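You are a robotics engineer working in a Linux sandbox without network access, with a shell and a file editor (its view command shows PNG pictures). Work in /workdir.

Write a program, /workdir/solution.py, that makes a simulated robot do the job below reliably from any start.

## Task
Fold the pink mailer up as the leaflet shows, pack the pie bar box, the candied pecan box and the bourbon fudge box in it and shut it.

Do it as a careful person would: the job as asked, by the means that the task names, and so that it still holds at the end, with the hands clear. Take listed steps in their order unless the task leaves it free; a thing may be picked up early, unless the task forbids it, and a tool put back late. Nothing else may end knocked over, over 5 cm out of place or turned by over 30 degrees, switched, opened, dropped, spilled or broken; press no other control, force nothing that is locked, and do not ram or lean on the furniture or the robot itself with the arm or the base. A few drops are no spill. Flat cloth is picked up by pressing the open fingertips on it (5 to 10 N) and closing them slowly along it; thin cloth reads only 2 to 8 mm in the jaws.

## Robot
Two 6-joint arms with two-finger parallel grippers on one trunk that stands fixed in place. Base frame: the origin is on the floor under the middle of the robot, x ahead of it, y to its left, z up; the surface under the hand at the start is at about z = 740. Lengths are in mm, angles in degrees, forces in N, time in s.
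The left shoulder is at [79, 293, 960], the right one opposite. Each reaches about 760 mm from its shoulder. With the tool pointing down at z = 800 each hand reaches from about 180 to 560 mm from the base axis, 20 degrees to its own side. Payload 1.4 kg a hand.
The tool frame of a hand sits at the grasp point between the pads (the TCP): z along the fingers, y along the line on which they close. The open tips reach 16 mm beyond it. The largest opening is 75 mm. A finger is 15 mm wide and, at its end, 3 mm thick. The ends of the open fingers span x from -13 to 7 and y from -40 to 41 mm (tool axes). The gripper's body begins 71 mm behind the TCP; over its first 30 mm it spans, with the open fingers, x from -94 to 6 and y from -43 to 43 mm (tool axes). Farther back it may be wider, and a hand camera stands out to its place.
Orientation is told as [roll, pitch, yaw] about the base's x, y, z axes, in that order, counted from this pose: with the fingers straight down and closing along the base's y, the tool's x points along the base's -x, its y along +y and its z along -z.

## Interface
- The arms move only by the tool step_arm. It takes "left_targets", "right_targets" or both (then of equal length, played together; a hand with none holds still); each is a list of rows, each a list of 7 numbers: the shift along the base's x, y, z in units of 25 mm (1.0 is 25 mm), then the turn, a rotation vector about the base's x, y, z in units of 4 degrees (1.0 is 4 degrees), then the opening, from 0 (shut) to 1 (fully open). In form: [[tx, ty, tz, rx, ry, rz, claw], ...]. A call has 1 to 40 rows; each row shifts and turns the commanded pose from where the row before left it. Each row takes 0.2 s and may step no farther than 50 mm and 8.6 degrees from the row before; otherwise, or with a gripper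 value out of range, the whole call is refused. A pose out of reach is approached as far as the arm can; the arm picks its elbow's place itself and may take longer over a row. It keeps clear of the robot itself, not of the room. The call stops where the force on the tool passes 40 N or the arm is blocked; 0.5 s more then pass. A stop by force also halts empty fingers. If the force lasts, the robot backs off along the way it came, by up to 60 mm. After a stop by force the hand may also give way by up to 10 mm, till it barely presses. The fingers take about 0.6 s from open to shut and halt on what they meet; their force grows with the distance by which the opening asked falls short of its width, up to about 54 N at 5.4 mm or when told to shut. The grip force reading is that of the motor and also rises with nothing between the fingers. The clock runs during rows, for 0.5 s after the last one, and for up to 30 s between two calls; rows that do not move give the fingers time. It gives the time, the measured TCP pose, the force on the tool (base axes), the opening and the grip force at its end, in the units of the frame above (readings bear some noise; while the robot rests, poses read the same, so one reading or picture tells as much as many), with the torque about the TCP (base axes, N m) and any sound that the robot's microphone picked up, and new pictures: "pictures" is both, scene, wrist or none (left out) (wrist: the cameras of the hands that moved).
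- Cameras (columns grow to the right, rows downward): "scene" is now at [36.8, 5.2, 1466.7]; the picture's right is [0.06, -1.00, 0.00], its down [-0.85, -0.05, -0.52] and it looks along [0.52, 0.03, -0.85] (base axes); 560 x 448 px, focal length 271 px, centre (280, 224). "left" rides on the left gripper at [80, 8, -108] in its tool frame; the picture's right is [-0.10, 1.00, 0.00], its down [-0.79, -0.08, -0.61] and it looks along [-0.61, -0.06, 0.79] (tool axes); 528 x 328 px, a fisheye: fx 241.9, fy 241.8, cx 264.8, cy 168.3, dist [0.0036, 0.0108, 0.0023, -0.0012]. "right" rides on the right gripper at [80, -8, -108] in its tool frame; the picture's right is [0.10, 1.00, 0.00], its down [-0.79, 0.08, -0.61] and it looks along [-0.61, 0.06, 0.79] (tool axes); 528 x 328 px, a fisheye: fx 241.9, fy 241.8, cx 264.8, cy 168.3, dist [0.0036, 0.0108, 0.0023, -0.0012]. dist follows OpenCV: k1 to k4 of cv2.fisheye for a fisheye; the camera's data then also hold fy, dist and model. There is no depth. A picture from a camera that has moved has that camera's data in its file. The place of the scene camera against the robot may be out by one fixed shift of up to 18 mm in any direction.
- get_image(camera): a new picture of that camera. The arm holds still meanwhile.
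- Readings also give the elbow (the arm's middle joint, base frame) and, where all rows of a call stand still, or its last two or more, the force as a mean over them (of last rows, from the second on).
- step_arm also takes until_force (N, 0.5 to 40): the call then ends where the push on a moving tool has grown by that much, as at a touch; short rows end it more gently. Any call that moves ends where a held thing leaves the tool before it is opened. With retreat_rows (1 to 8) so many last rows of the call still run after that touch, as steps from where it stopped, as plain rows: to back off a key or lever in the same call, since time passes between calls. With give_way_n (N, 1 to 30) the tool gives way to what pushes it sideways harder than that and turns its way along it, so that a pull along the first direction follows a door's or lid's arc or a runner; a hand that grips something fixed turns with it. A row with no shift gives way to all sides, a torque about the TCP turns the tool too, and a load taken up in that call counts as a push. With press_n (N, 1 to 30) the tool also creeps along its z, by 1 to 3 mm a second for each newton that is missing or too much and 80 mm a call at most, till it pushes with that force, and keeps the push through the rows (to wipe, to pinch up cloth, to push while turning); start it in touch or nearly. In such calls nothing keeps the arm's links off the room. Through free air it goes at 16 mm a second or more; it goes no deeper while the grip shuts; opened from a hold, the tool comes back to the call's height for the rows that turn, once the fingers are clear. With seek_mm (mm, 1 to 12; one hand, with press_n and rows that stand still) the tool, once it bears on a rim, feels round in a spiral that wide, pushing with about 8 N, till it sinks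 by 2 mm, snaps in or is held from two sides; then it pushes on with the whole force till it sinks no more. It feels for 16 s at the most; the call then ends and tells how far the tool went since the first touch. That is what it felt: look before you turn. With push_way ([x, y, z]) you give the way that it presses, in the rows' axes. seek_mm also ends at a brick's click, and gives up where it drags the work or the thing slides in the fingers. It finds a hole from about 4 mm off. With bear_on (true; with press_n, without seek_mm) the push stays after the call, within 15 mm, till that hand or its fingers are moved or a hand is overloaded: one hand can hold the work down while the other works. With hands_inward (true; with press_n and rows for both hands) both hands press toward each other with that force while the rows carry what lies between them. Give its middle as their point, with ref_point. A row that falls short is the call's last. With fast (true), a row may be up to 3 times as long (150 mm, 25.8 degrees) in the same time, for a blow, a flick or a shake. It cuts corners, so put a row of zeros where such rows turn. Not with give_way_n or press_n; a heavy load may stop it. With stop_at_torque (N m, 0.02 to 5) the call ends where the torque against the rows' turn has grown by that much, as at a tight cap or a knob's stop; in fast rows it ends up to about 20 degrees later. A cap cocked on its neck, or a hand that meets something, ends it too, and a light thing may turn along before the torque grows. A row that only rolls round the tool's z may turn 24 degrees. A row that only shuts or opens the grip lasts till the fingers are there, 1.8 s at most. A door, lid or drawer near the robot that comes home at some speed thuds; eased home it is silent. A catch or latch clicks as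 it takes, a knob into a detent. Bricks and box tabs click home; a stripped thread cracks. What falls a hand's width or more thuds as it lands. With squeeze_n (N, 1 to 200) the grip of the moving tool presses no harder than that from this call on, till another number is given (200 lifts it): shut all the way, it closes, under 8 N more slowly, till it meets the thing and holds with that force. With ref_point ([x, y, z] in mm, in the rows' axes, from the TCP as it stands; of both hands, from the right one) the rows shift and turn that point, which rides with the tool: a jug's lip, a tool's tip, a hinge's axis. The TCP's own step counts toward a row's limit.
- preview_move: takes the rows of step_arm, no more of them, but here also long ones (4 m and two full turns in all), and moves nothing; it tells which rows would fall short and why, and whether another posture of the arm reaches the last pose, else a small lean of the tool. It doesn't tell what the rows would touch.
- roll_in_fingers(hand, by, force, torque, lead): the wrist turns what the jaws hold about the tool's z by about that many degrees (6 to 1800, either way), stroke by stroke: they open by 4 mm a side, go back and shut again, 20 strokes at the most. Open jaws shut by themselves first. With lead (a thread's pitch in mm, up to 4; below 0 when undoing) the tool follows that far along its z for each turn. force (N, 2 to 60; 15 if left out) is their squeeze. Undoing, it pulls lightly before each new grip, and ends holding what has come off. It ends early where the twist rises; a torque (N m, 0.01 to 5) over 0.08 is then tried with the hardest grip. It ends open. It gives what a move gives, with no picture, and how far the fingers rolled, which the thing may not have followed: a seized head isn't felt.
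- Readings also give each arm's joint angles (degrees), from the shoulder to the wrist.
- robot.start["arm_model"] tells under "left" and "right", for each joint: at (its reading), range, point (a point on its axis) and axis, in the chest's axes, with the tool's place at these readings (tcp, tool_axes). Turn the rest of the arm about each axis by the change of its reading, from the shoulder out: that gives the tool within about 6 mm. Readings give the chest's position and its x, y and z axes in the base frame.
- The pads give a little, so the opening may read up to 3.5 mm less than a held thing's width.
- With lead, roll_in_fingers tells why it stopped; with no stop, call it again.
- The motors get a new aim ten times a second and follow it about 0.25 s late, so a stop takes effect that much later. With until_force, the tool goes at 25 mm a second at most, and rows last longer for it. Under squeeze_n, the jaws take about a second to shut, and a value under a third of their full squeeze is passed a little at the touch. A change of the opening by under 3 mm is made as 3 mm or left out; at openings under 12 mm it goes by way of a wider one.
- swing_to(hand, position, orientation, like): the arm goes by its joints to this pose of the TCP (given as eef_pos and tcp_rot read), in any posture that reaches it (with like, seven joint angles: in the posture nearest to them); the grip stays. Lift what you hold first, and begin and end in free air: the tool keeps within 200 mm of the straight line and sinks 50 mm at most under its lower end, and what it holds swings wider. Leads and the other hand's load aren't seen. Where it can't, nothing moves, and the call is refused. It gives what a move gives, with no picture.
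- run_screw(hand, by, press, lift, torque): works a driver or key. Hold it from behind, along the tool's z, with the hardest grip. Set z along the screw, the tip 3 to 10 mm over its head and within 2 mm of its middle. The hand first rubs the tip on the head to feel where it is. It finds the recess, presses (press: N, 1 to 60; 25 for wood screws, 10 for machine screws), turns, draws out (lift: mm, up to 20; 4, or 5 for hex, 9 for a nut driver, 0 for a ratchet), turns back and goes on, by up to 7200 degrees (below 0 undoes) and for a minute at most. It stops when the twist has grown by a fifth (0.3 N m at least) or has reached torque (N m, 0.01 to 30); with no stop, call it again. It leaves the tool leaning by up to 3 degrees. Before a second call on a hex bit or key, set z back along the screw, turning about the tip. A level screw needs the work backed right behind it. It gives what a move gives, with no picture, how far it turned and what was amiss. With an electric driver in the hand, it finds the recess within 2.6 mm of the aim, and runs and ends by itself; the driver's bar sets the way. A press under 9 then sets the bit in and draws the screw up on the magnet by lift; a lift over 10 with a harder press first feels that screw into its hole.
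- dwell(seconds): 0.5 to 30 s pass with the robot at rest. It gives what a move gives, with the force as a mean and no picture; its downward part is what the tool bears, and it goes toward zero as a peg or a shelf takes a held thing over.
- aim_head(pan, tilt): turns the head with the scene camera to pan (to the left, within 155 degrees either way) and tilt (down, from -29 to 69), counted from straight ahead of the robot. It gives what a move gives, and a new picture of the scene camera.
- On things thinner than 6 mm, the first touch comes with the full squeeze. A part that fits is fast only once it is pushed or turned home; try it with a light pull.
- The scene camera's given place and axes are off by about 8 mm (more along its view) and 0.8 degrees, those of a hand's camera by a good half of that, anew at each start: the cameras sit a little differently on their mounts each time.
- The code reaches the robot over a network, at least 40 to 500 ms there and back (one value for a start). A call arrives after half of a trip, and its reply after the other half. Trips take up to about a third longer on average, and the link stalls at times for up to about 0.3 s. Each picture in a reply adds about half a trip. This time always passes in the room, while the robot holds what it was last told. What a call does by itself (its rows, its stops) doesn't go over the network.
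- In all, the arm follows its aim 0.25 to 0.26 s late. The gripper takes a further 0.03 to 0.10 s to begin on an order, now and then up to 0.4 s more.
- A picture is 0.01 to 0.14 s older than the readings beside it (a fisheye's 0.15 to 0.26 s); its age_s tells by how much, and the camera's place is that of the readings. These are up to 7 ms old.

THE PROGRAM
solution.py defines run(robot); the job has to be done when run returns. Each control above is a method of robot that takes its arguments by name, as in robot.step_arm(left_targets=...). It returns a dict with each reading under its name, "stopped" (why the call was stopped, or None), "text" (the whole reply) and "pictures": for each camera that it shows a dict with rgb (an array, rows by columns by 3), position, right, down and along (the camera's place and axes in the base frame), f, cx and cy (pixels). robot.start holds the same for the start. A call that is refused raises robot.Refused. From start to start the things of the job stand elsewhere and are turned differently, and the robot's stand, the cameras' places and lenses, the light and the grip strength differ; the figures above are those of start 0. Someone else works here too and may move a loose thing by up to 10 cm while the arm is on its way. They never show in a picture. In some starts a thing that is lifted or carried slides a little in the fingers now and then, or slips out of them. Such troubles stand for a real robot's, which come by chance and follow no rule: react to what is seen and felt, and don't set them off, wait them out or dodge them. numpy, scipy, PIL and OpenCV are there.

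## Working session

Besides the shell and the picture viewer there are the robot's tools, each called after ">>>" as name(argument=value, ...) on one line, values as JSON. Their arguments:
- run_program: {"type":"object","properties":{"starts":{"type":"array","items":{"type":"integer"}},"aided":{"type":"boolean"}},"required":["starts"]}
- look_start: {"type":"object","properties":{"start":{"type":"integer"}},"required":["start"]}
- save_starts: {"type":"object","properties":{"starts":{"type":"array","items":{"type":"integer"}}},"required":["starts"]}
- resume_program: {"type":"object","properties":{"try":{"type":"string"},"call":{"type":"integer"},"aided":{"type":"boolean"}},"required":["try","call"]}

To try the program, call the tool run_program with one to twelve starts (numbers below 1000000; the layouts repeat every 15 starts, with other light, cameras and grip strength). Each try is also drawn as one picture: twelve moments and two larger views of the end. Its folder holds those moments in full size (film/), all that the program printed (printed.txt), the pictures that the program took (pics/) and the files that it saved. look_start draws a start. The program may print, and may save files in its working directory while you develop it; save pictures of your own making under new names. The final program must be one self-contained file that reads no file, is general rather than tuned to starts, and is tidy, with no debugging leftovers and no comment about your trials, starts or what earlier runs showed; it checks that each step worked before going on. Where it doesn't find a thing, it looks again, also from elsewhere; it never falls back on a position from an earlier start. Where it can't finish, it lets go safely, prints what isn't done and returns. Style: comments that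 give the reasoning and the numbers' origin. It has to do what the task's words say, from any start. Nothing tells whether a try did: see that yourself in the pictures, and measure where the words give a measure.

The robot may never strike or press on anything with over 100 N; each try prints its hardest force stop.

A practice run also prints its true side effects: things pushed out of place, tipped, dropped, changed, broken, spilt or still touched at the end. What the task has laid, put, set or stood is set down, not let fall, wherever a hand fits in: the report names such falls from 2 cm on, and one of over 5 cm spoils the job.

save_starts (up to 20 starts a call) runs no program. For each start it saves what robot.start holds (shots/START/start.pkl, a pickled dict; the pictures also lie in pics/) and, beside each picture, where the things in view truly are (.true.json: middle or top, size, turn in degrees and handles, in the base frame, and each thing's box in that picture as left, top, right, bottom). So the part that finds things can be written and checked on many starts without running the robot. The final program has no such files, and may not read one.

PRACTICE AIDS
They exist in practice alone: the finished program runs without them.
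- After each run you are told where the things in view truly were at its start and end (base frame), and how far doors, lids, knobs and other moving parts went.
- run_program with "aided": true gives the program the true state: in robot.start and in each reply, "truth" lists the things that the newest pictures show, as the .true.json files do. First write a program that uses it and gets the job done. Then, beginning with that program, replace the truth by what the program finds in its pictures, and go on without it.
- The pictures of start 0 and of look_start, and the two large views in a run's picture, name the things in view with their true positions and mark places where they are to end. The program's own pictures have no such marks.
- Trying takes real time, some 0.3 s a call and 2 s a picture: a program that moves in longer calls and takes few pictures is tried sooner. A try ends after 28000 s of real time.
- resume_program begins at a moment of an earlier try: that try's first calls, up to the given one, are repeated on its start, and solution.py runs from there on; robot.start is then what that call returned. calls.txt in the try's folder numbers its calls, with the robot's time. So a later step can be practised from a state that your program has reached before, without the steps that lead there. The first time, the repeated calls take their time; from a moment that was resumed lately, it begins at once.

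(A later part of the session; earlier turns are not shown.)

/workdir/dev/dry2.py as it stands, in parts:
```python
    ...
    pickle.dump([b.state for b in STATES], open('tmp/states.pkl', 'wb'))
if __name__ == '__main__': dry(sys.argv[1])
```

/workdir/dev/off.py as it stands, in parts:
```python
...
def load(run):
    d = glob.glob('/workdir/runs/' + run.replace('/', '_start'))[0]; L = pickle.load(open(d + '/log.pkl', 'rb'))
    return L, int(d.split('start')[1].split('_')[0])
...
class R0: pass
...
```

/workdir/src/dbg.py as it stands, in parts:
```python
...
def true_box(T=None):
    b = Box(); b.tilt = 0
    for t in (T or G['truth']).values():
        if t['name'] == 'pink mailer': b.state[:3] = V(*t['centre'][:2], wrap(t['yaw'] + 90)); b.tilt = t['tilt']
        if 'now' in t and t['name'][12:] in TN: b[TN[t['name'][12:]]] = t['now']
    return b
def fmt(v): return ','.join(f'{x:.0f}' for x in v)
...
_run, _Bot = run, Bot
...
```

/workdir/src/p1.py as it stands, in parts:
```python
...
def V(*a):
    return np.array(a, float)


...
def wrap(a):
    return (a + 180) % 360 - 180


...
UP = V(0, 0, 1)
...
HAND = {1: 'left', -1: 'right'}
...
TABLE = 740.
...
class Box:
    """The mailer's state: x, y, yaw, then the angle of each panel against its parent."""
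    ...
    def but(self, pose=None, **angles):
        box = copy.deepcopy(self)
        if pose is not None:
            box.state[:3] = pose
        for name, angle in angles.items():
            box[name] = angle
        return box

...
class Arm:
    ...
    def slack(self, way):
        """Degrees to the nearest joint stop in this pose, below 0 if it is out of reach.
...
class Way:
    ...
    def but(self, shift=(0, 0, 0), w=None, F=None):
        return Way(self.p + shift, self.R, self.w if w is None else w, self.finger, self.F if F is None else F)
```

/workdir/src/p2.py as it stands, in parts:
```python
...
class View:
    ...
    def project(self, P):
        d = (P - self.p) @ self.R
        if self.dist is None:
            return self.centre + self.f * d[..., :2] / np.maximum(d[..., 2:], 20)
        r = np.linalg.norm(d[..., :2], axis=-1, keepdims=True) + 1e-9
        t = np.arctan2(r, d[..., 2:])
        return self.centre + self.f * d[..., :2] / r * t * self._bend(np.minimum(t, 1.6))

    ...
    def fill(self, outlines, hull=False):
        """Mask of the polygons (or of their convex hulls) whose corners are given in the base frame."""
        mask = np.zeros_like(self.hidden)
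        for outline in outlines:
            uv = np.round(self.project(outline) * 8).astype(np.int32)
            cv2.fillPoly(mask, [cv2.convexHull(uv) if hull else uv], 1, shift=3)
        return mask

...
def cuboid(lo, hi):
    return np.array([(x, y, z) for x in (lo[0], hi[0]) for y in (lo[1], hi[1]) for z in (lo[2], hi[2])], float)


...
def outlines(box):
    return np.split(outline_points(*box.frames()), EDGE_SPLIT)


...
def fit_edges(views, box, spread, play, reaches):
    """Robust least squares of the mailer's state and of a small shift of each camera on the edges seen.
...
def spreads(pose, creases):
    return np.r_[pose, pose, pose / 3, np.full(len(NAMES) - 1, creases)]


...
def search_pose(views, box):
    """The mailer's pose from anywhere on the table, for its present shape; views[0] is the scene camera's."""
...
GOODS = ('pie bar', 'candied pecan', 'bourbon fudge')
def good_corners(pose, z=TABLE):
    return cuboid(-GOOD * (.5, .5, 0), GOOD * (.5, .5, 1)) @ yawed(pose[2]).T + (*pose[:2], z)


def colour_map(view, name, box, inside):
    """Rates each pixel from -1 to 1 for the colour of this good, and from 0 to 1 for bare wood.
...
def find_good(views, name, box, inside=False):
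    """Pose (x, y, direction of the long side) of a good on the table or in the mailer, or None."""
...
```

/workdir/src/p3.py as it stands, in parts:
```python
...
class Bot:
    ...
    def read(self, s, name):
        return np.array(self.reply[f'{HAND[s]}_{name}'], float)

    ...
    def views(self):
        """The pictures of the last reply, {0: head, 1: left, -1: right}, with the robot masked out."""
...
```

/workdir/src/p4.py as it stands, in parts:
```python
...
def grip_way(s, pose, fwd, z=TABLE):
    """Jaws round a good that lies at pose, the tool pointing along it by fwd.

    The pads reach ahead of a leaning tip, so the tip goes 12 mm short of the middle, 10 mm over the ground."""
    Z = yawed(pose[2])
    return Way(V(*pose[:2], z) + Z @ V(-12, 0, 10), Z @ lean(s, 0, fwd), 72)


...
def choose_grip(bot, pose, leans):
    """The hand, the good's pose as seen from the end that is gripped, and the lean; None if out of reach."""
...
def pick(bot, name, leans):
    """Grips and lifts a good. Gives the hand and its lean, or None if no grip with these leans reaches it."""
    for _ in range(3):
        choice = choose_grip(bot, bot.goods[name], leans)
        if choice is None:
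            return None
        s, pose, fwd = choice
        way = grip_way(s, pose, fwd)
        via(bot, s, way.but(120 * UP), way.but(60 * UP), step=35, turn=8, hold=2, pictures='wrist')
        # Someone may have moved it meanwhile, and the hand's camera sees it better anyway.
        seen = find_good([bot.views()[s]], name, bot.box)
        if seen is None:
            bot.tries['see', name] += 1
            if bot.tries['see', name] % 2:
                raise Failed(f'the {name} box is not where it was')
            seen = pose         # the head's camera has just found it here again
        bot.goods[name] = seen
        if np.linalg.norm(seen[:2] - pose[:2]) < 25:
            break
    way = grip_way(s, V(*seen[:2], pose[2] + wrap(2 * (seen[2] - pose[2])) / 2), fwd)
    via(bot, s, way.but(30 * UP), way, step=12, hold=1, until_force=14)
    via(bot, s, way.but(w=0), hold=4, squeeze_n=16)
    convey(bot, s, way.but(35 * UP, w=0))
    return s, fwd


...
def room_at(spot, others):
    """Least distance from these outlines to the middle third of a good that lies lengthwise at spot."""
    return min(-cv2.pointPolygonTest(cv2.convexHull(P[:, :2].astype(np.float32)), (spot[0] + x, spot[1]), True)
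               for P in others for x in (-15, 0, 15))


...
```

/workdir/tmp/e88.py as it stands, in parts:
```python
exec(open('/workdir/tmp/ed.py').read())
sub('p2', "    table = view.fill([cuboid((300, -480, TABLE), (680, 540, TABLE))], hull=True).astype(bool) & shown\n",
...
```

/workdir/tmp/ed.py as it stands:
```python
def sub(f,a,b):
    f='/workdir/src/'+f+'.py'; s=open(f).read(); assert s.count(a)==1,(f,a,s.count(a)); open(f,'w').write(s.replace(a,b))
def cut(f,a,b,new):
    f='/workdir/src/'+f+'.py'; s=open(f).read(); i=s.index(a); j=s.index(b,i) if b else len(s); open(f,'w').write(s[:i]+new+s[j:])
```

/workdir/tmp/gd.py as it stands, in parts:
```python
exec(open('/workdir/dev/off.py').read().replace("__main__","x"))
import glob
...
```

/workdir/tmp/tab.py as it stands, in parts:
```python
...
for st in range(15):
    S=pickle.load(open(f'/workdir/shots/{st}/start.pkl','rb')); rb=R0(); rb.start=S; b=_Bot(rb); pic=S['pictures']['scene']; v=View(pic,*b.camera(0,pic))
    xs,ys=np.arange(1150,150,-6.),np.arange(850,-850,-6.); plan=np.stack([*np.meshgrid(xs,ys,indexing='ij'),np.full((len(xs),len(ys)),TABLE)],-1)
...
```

```bash
cd /workdir && export OMP_NUM_THREADS=1; (python3 dev/dry2.py 2 q | tail -8 & python3 dev/dry2.py 13 q | tail -8; wait); cat dev/off.py | head -30; cat > tmp/sp.py <<'P'
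exec(open('/workdir/dev/off.py').read().replace("__main__","x"))
rb=R0(); rb.start=pickle.load(open('/workdir/shots/2/start.pkl','rb')); b=_Bot(rb)
for s in HAND:
    print([[ (lambda c: c and c[2])(choose_grip(b,V(x,s*y,0),(30,24,34))) for x in (335,350,380,440,500,560,585)] for y in (392,440)])
P
python3 tmp/sp.py
```

```text
   park bou 596,-369,220 27 -> 500,-415,0
   park can 446,277,241 27 -> 380,415,0
   park pie 298,241,-20 4 -> 500,415,0
  ! crease_tuck:1236 ARMS 27@12 /13
time 818 calls 308
   park can 692,342,99 None -> 602,336,99
   park can 602,336,99 None -> 512,330,99
   park can 512,330,99 27 -> 560,415,0
   park bou 503,-201,138 27 -> 380,-415,0
  ! crease_tuck:1236 ARMS 27@12 /13
time 825 calls 306
# offline helpers for logs of the new program
import pickle, glob, sys, json
exec(''.join(open(f'/workdir/src/{n}.py').read() for n in ('p1','p2','p3','p4','p5','p6','dbg')))
np.set_printoptions(precision=1, suppress=True, linewidth=200)
def load(run):
    d = glob.glob('/workdir/runs/' + run.replace('/', '_start'))[0]; L = pickle.load(open(d + '/log.pkl', 'rb'))
    return L, int(d.split('start')[1].split('_')[0])
def full(r): return {**r, 'pictures': {k: {**p, 'rgb': cv2.imdecode(p['rgb'], 1)[..., ::-1]} for k, p in r['pictures'].items()}}
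class R0: pass
def bot_at(L, start, n):
    rb = R0(); rb.start = pickle.load(open(f'/workdir/shots/{start % 15}/start.pkl', 'rb')); b = _Bot(rb)
    snaps = [x.get('snap') or x.get('snap0') for x in L if x['n'] <= n and (x.get('snap') or x.get('snap0'))] or [[x.get('snap') or x.get('snap0') for x in L if x.get('snap') or x.get('snap0')][0]]
    restore(b, snaps[-1]); r = [x for x in L if x['n'] == n][0]; b.reply = full(r); return b, r
def draw(view, box, rgb, f=1., goods=()):
    im = cv2.resize(np.ascontiguousarray(rgb[..., ::-1]), None, fx=f, fy=f, interpolation=cv2.INTER_CUBIC)
    im[cv2.resize(view.hidden, None, fx=f, fy=f) > 0, 0] = 170
    X, uv, n, K, inner = visible_edges(view, *box.frames())
    for p, b in zip(uv, inner): cv2.circle(im, tuple(np.round((p + .5) * f - .5).astype(int)), 1, (255, 255, 0) if b else (0, 255, 0), -1)
    for P in goods: cv2.polylines(im, [cv2.convexHull(np.round((view.project(P) + .5) * f - .5).astype(np.int32))], True, (255, 0, 0))
    return im
def sheet(ims, cols=3, out='/workdir/tmp/a.png'):
    H, W = max(i.shape[0] for i in ims), max(i.shape[1] for i in ims); S = np.zeros((H * -(-len(ims) // cols), W * cols, 3), np.uint8)
    for k, i in enumerate(ims): S[k // cols * H:, k % cols * W:][:i.shape[0], :i.shape[1]] = i
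    cv2.imwrite(out, S)
def show(run, calls, f=1.):
    L, st = load(run); ims = []
    for n in calls:
        b, r = bot_at(L, st, n)
        for s, v in b.views().items():
            im = draw(v, b.box, b.reply['pictures'][HAND.get(s, 'scene')]['rgb'], f * (1 if s else 1.5))
[[24, 30, 30, 30, 30, 30, 30], [24, 30, 30, 30, 30, 30, 30]]
[[24, 30, 30, 30, 30, 30, 30], [24, 30, 30, 30, 30, 30, 30]]
```

```bash
cd /workdir && python3 - <<'P'
exec(open('/workdir/tmp/ed.py').read())
sub('p4', "350)]\n    for _ in range(3):\n        spot = max(spots, key=lambda spot: min(room_at(spot, others), 58))\n", "350)]\n    spots = [spot for spot in spots if bot.arm[s].slack(grip_way(s, spot, fwd).but(35 * UP)) > 2] or spots\n    for _ in range(3):\n        spot = max(spots, key=lambda spot: min(room_at(spot, others), 58))\n")
P
cat > tmp/st40.py <<'P'
exec(open('/workdir/dev/off.py').read().replace("__main__","x"))
from multiprocessing import Pool
cv2.setNumThreads(1)
def one(st):
    S=pickle.load(open(f'/workdir/shots/{st}/start.pkl','rb')); rb=R0(); rb.start=S; b=_Bot(rb); v=b.views()[0]
    T=json.load(open(f'/workdir/shots/{st}/pics/000_scene.true.json')); T={t['name']:t for t in (T if isinstance(T,list) else T['things'])}
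    tb=true_box(T); o=[]; E=[]
    box=Box(search_pose([v],Box())); m=fit_edges([v],box,spreads(10,.01),(10,1),(6,4,3,2))[1]; e=box.pose-tb.pose; e[2]=wrap(e[2])
    inside=cv2.erode(v.fill(outlines(box)),np.ones((7,7)))>v.hidden; cardness=(v.card[inside]>.5).mean()
    tab=(v.fill([cuboid((320,-450,TABLE),(620,450,TABLE))],hull=True)>cv2.dilate(v.fill(outlines(box)),np.ones((9,9))))&(v.hidden==0); woodness=(v.card[tab]<-.5).mean()
    if abs(e).max()>14 or m<.75 or cardness<.95 or woodness<.88: o.append(f'blank {fmt(e)} m{m:.2f} c{cardness:.2f} w{woodness:.2f}')
    for n in GOODS:
        t=T.get(n+' box')
        if not t: continue
        P=good_corners(V(*t['centre'][:2],t['yaw']+90)); k=v.fill([P],hull=True); uv=v.project(P)
        if (k*v.hidden).sum()>.25*k.sum() or uv.min()<0 or uv[:,0].max()>560: continue
        p=find_good([v],n,box); cm=colour_map(v,n,box,False)[0][cv2.erode(k,np.ones((3,3)))>v.hidden].mean()
        if p is None: o.append(f'{n[:3]}NONE{cm:.2f}'); continue
        e=V(*(p[:2]-t['centre'][:2]),wrap(2*(p[2]-t['yaw']-90))/2); E.append((n,cm))
        if abs(e).max()>16 or cm<.45: o.append(f"{n[:3]}{fmt(e)}:{cm:.2f}")
    return st,o,E
R=Pool(2).map(one,range(101,141))
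for st,o,E in R:
    if o: print(st,*o)
for n in GOODS: c=[cm for r in R for k,cm in r[2] if k==n]; print(n,len(c),np.percentile(c,[0,10,50]).round(2).tolist())
P
export OMP_NUM_THREADS=1; python3 tmp/st40.py
```

```text
102 pie-14,-6,2:0.35
104 blank -3,-15,-1 m0.99 c1.00 w0.99
107 blank 5,-1,0 m0.83 c0.68 w0.93
108 blank -3,-6,1 m0.98 c0.59 w0.99
110 pie-2,-13,-1:0.27 can2,-14,1:0.38
112 blank -9,-17,-1 m0.96 c1.00 w0.98 pie-6,-15,-2:0.34
113 blank 9,22,2 m0.97 c0.93 w1.00 pie4,14,-1:0.39 bou16,23,2:0.07
114 blank 10,-12,-1 m0.95 c1.00 w0.83
115 blank -8,-16,1 m0.99 c1.00 w1.00
116 blank -9,-14,-1 m0.99 c0.95 w0.55
117 pie-2,-13,4:0.43
118 blank -15,-7,0 m0.96 c1.00 w1.00
120 blank -13,22,-1 m0.96 c0.99 w0.99 can-6,26,-2:0.34
127 blank -7,16,0 m0.92 c1.00 w1.00 pie-7,18,-2:0.34
128 blank 22,6,-0 m0.97 c0.79 w0.87 pie25,4,1:-0.12
129 blank -10,19,-0 m0.97 c1.00 w0.98 pie-5,19,1:0.51
131 blank -14,18,0 m0.96 c1.00 w0.99
135 blank -8,16,0 m0.94 c1.00 w0.99 can-8,17,0:0.32
136 blank 6,15,-0 m0.88 c1.00 w0.97
137 pie-1,-6,5:0.39
138 blank 7,1,1 m0.99 c0.99 w0.88
140 blank 21,-14,0 m0.99 c1.00 w0.99 pie26,-18,-5:0.01
pie bar 23 [-0.12, 0.28, 0.5]
candied pecan 8 [0.32, 0.33, 0.49]
bourbon fudge 12 [0.07, 0.63, 0.76]
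```

```bash
cd /workdir && cat > tmp/v2.py <<'P'
exec(open('/workdir/dev/off.py').read().replace("__main__","x"))
A=[];B=[]
for st in map(int,sys.argv[1:]):
    S=pickle.load(open(f'/workdir/shots/{st}/start.pkl','rb')); rb=R0(); rb.start=S; b=_Bot(rb); v=b.views()[0]; rgb=S['pictures']['scene']['rgb']
    c=np.s_[110:370,130:430]; A.append(rgb[c][...,::-1]); B.append(np.repeat((v.card[c]*127+128).astype(np.uint8)[...,None],3,2))
    box=Box(search_pose([v],Box())); k=cv2.erode(v.fill(outlines(box)),np.ones((7,7)))>v.hidden
    tab=(v.fill([cuboid((320,-450,TABLE),(620,450,TABLE))],hull=True)>cv2.dilate(v.fill(outlines(box)),np.ones((9,9))))&(v.hidden==0)
    w=np.percentile(v.pink[v.hidden==0],20)
    print(st,'card',(100*(np.percentile(v.pink[k],[5,30,70,95])-w)).round(),'table',(100*(np.percentile(v.pink[tab],[5,30,70,90])-w)).round(),'rgb',np.median(rgb[k],0),np.median(rgb[tab],0))
cv2.imwrite('/workdir/tmp/a.png',np.vstack([np.hstack(A),np.hstack(B)]))
P
python3 tmp/v2.py 107 108 128 116
```

```text
107 card [ 6. 12. 18. 19.] table [-15.  -6.  -3.  -2.] rgb [221. 168. 190.] [211. 188. 161.]
108 card [11. 13. 14. 16.] table [-15.  -6.  -5.  -3.] rgb [255. 195. 198.] [235. 185. 129.]
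128 card [10. 16. 17. 18.] table [-5. -5. -4. -3.] rgb [227. 169. 187.] [188. 159. 131.]
116 card [13. 15. 17. 18.] table [-3. -3. -2. -1.] rgb [238. 196. 230.] [226. 212. 196.]
```

View /workdir/tmp/a.png

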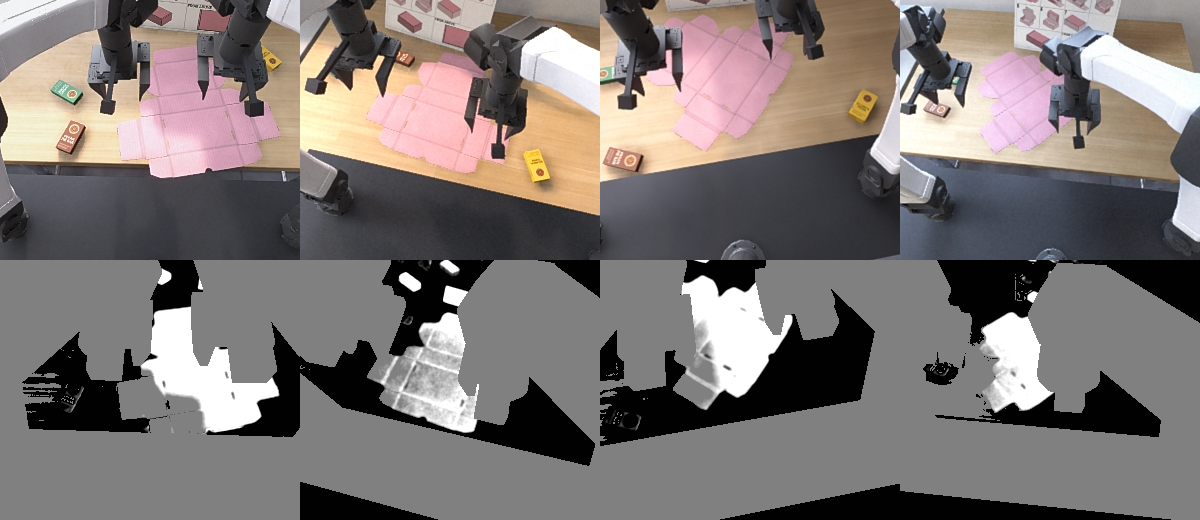

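```bash
cd /workdir && sed -n '21,$p' src/p1.py
```

```text
from scipy.spatial.transform import Rotation

# ------------------------------------------------------------------------------------- geometry


def V(*a):
    return np.array(a, float)


def unit(v):
    return v / np.linalg.norm(v)


def cos(a):
    return np.cos(np.radians(a))


def sin(a):
    return np.sin(np.radians(a))


def wrap(a):
    return (a + 180) % 360 - 180


def rv(*v):
    """Rotation matrix of a rotation vector in degrees."""
    return cv2.Rodrigues(np.radians(V(*v)))[0]


def to_rv(R):
    return np.degrees(Rotation.from_matrix(R).as_rotvec())


def yawed(a):
    return rv(0, 0, a)


UP = V(0, 0, 1)
DOWNWARD = np.diag([-1., 1., -1.])      # tool axes with the fingers straight down
HAND = {1: 'left', -1: 'right'}
TIP = V(1, 0, 16)                       # fingertips in the tool frame
TABLE = 740.
CARD = 2.6                              # thickness of the board


def lean(s, tilt, fwd=0, yaw=0):
    """Tool axes: turned inward by yaw, then leaning out to side s by tilt and pointing ahead by fwd."""
    return rv(-s * tilt, -fwd, 0) @ yawed(-s * yaw) @ DOWNWARD


def square(s, tilt, fwd):
    """Like lean, but the jaws close exactly across a crease that runs along X."""
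    return rv(-s * tilt, 0, 0) @ rv(0, -fwd, 0) @ DOWNWARD


def _panels():
    """name: (parent, point on the hinge, direction away from it, outline), measured on the flat blank."""
    panels = {
        'floor': (None, None, None, [(-64, -103), (64, -103), (64, 103), (-64, 103)]),
        'front': ('floor', (-64, 0), (-1, 0), [(-64, -100), (-64, 100), (-127, 100), (-127, 12), (-119, 7),
                                               (-117, 0), (-119, -7), (-127, -12), (-127, -100)]),
        'back': ('floor', (64, 0), (1, 0), [(64, -100), (127, -100), (127, 100), (64, 100)]),
        'lid': ('back', (127, 0), (1, 0), [(127, -93), (251, -93), (251, 93), (127, 93)]),
        'tuck': ('lid', (251, 0), (1, 0), [(251, -87), (290, -87), (303, -78), (308, -62), (308, 62),
                                           (303, 78), (290, 87), (251, 87)])}
    ear = [(66, 100), (125, 100), (122.5, 133), (110, 158.4), (66, 158.4)]
    wing = [(128, 92), (246.5, 92), (226, 145.5), (190, 146), (175, 142), (155, 130), (137.5, 113.5)]
    for s, side in HAND.items():
        for name, parent, y, outline in (
                ('front ear', 'front', 100, [(-x, y) for x, y in ear]),
                ('back ear', 'back', 100, ear),
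                ('wing', 'lid', 92, wing),
                ('outer', 'floor', 103, [(-64, 103), (64, 103), (64, 166), (-64, 166)]),
                ('top', side + ' outer', 166, [(-62, 166), (62, 166), (62, 173), (-62, 173)]),
                ('inner', side + ' top', 173, [(-61, 173), (61, 173), (59.5, 233.5), (-59.5, 233.5)])):
            panels[f'{side} {name}'] = (parent, (0, s * y), (0, s), [(x, s * y) for x, y in outline])
    return panels


PANELS = _panels()
NAMES = list(PANELS)
PARENT = [NAMES.index(p[0]) if p[0] else -1 for p in PANELS.values()]
HINGE = np.array([(*(p[1] or (0, 0)), 0) for p in PANELS.values()], float)
AXIS = np.array([(p[2][1], -p[2][0], 0) if p[2] else (0, 0, 0) for p in PANELS.values()], float)


class Box:
    """The mailer's state: x, y, yaw, then the angle of each panel against its parent."""

    def __init__(self, pose=(0, 0, 0)):
        self.state = np.r_[pose, np.zeros(len(NAMES) - 1)]

    def __getitem__(self, name):
        return self.state[2 + NAMES.index(name)]

    def __setitem__(self, name, angle):
        self.state[2 + NAMES.index(name)] = angle

    @property
    def pose(self):
        return self.state[:3]

    @property
    def axes(self):
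        return yawed(self.state[2])

    def but(self, pose=None, **angles):
        box = copy.deepcopy(self)
        if pose is not None:
            box.state[:3] = pose
        for name, angle in angles.items():
            box[name] = angle
        return box

    def to_base(self, p):
        return V(*self.state[:2], TABLE) + np.asarray(p, float) @ self.axes.T

    def from_base(self, p):
        return (p - V(*self.state[:2], TABLE)) @ self.axes

    def frames(self):
        """For each panel the rotation and shift that take its flat coordinates to the base frame."""
        Rs, ts = [self.axes], [self.to_base((0, 0, CARD / 2))]
        for k in range(1, len(NAMES)):
            R, t, Q = Rs[PARENT[k]], ts[PARENT[k]], rv(*AXIS[k] * self.state[2 + k])
            Rs.append(R @ Q)
            ts.append(t + R @ (HINGE[k] - Q @ HINGE[k]))
        return np.array(Rs), np.array(ts)

    def on(self, name, *p):
        """Box-frame place of the point that lies at p when the panel is flat."""
        Rs, ts = self.frames()
        k = NAMES.index(name)
        return self.from_base(Rs[k] @ V(*p) + ts[k])


class Arm:
    """Kinematics of one arm from the robot's own model."""

    def __init__(self, start, hand):
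        model = start['arm_model'][hand]
        chest, origin = np.array(start['chest axes'], float).T, V(*start['chest position'])
        self.used = [i for i, r in enumerate(model['range']) if r[1] > r[0]]
        self.q0, self.limits, points, axes = (np.array(model[k], float)[self.used]
                                              for k in ('at', 'range', 'point', 'axis'))
        self.points = points @ chest.T + origin
        self.axes = np.array([unit(chest @ a) for a in axes])
        self.p0 = chest @ model['tcp'] + origin
        self.R0 = Rotation.from_matrix(chest @ np.array(model['tool_axes']).T).as_matrix()
        self.offsets = np.zeros(6)      # true joint angles less their readings

    def fk(self, q):
        """TCP, tool axes, and a point and the direction of each joint's axis."""
        R, t, points, axes = np.eye(3), np.zeros(3), [], []
        for axis, point, angle in zip(self.axes, self.points, q - self.q0):
            points.append(R @ point + t)
            axes.append(R @ axis)
            Q = rv(*axis * angle)
            R, t = R @ Q, t + R @ (point - Q @ point)
        return R @ self.p0 + t, R @ self.R0, np.array(points), np.array(axes)

    def ik(self, p, R, q):
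        """Damped least squares from q; gives the joints and the miss (mm; 1 rad counts 200 mm)."""
        for _ in range(40):
            p1, R1, points, axes = self.fk(q)
            miss = np.r_[p - p1, 200 * np.radians(to_rv(R @ R1.T))]
            if np.linalg.norm(miss) < .05:
                break
            J = np.vstack([np.cross(axes, p1 - points).T, 200 * axes.T])
            d = np.degrees(np.linalg.solve(J.T @ J + 25 * np.eye(6), J.T @ miss))
            q = np.clip(q + d * min(1, 20 / (abs(d).max() + 1e-9)), *self.limits.T)
        return q, np.linalg.norm(miss)

    def shifted(self, p, R, q, dq):
        """The pose (p, R) near joints q after these joints have turned by dq."""
        (p1, R1), (p2, R2) = self.fk(q)[:2], self.fk(q + dq)[:2]
        return p + p2 - p1, R2 @ R1.T @ R

    def slack(self, way):
        """Degrees to the nearest joint stop in this pose, below 0 if it is out of reach.

        The elbow's last 15 degrees are not counted: a straight arm cannot push."""
        q, miss = self.ik(way.tcp(), way.R, self.q0)
        room = np.minimum(q - self.limits[:, 0], self.limits[:, 1] - q) - V(0, 0, 15, 0, 0, 0)
        return -miss if miss > 1 else room.min()


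class Way:
    """A waypoint: tip place p, tool axes R, opening w, and the force F to put on the work.

    p is the place of the finger on the tool's +y or -y side (finger = 1, -1) or lies midway (0)."""

    def __init__(self, p, R, w=0., finger=0, F=(0, 0, 0)):
        self.p, self.R, self.w, self.finger, self.F = V(*p), R, w, finger, V(*F)

    def tcp(self):
        return self.p - self.R @ (TIP + V(0, self.finger * self.w / 2, 0))

    def but(self, shift=(0, 0, 0), w=None, F=None):
        return Way(self.p + shift, self.R, self.w if w is None else w, self.finger, self.F if F is None else F)
```

```bash
cd /workdir && grep -h "^== " runs/08[2347]_start*/trace.txt | sed -E 's/^== [0-9]+ ([a-z_]*).*\| m([0-9.]+).*/\2 \1/' | sort -n | head -14 | tr '\n' ';'; echo; grep -h "^== .*shut" runs/08[2347]_start*/trace.txt | sed -E 's/.*(li-?[0-9]+).*\| (.*)/\1 \2/' | cut -c1-70 | head -30; python3 - <<'P'
import re
s=''.join(open(f'/workdir/src/p{i}.py').read() for i in range(1,7))
names=set(re.findall(r'def (\w+)',s))|set(re.findall(r'^([A-Z_]+) =',s,re.M))|set(re.findall(r'(?:self|bot)\.(\w+) =',s))
print([n for n in names if len(re.findall(r'\b'+n+r'\b',s))<2]); print(max(map(len,s.split('\n'))), sum(len(l)>120 for l in s.split('\n')))
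P
```

```text
0.61 crease_front;0.63 park;0.64 crease_front;0.64 crease_front;0.64 park;0.69 crease_front;0.69 prise_lid;0.71 carry;0.72 carry;0.72 drag;0.72 drag;0.72 fold_ear;0.73 fold_ear;0.74 drag;
li91 m0.83 e[2,0,1] li+9 Lin+7
li91 m0.95 e[-0,2,1]
li89 m0.95 e[1,2,0] li+9 Lin+6
li90 m0.81 e[5,3,0] Rto-7 Rin+17
li79 m0.89 e[3,-1,-0] tu-9 Lto+8 Rto+9
li91 m0.89 e[3,-1,-0] Lto+8 Rto+9
li91 m0.88 e[2,1,0] li+19 Lto+7 Lin+10
li91 m0.80 e[1,1,-1]
li91 m0.89 e[2,0,1]
li89 m0.93 e[0,1,1]
li78 m0.84 e[3,1,-1] tu-9 Lto+6 Rto+7
li49 m0.92 e[3,1,-1]
li79 m0.88 e[2,1,-1]
li79 m0.83 e[3,0,-1] tu-9 Lou+8
li91 m0.87 e[1,-0,1] Lin+6
li91 m0.89 e[0,-1,1]
li-25 m0.92 e[0,1,-0] Lto+7 Rto-6
li91 m0.89 e[2,1,-1] Lto+7 Rto-6
li90 m0.79 e[-0,3,1] li-9 Rto-7
li91 m0.93 e[0,3,0] li+9 Rto-7
li89 m0.91 e[1,-1,0] tu-13
li89 m0.94 e[-0,1,-1]
li91 m0.85 e[2,-2,-1]
li90 m0.90 e[3,1,1] Lto+12
li91 m0.88 e[-1,-3,0] Rto-7 Rin+7
['__setitem__', '__getitem__', 'run']
132 17
```

```bash
cd /workdir && for f in runs/08[2347]_start*/trace.txt; do n=$(grep -c "^== .*shut" $f); [ $n -gt 0 ] && echo "$(echo $f | sed 's/runs.//;s/_start/\//;s/.trace.txt//') $(grep -B12 '^== .*shut' $f | grep -E ' shut:' | grep -E 'F\[[^]]*\]w(5[5-9]|6)' | grep -oE 'l\[[-0-9,]*\]F\[[^]]*\]' | awk -F'[],[]' '$4<130' | tr '\n' ' ') $(grep '^== .*shut' $f | sed -E 's/.*(li-?[0-9]+).*\| m[0-9.]+ e\[[^]]*\]( li[-+0-9]+)?.*/\1\2/' | tr '\n' ' ')"; done | cut -c1-210
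```

```text
082/10 l[-42,17,81]F[-2,-3,1] l[-45,17,69]F[-1,-3,8]  li91 li+9 
082/13 l[-41,16,82]F[-1,-1,3] l[-43,16,69]F[-1,-0,5]  li91 
082/7 l[-39,17,85]F[-2,-3,2] l[-42,16,72]F[-1,-0,3]  li89 li+9 
083/1 l[-41,18,84]F[-2,-3,2] l[-43,17,70]F[-0,0,2]  li90 
083/20 l[-38,18,81]F[-2,-2,2] l[-41,18,79]F[-2,-4,27] l[-29,24,60]F[-8,-5,9] l[-46,23,77]F[-2,-2,0] l[-48,23,69]F[-3,-3,12]  li79 li91 
083/24 l[-38,20,82]F[0,0,1] l[-41,20,68]F[-1,0,6]  li91 li+19 
083/8 l[-40,18,79]F[-3,-3,2] l[-42,18,69]F[-1,-2,9]  li91 
084/17 l[-40,17,82]F[-2,-3,3] l[-42,15,69]F[-1,-0,3]  li91 
084/19 l[-40,18,85]F[-2,-1,3] l[-42,17,72]F[-1,1,4]  li89 
084/3 l[-42,21,84]F[-1,-3,4] l[-45,20,80]F[-1,-5,27] l[-34,25,63]F[-4,-1,2] l[-48,27,82]F[-3,-2,2] l[-52,27,80]F[-3,-5,27] l[-43,21,81]F[-2,-2,2] l[-47,19,78]F[-2,-5,27] l[-20,32,80]F[-6,-2,14] l[-44,23,82]F[-1
084/6 l[-40,16,81]F[-2,-2,2] l[-43,15,69]F[-1,-1,6]  li91 
087/15 l[-35,17,84]F[-2,-3,2] l[-38,16,70]F[-1,-1,4]  li91 
087/18 l[-37,19,84]F[-2,-3,2] l[-40,19,70]F[-0,-1,4]  li-25 li91 
087/26 l[-43,15,85]F[-2,-3,3] l[-46,14,71]F[-0,-2,2] l[-36,18,60]F[-5,-3,2] l[-48,19,81]F[-2,-2,1] l[-52,16,70]F[-2,-2,7]  li90 li-9 li91 li+9 
087/27 l[-34,18,85]F[-0,2,3] l[-37,17,71]F[-1,-0,4]  li89 
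087/34 l[-36,16,86]F[0,1,3] l[-40,16,72]F[-2,0,3]  li89 
087/35 l[-36,19,84]F[1,1,4] l[-38,18,70]F[-1,-0,4]  li91 
087/39 l[-37,20,84]F[-1,-2,2] l[-39,19,71]F[-1,1,3]  li90 
087/44 l[-34,15,83]F[-2,-2,1] l[-38,13,69]F[-1,0,4]  li91 
```

```bash
cd /workdir && wc -l src/*.py && cat mk
```

```text
  116 src/dbg.py
  222 src/p1.py
  354 src/p2.py
  151 src/p3.py
  391 src/p4.py
  457 src/p5.py
   72 src/p6.py
 1763 total
#!/bin/bash
# mk [CONFIG LINE] ; builds solution.py with the harness.  mk final -> without
cd /workdir
if [ "$1" = final ]; then cat src/p[1-6].py > solution.py; exit; fi
cat src/p[1-6].py src/dbg.py > solution.py; echo "$1" >> solution.py
if [ -n "$2" ]; then python3 - $2 $3 >> solution.py <<'P'
import sys,pickle,base64,glob
L=pickle.load(open(glob.glob('runs/'+sys.argv[1].replace('/','_start'))[0]+'/log.pkl','rb'))
print('RESUME =',base64.b64encode([r for r in L if r['n']==int(sys.argv[2])][0]['snap']))
P
fi
python3 -m py_compile solution.py
```

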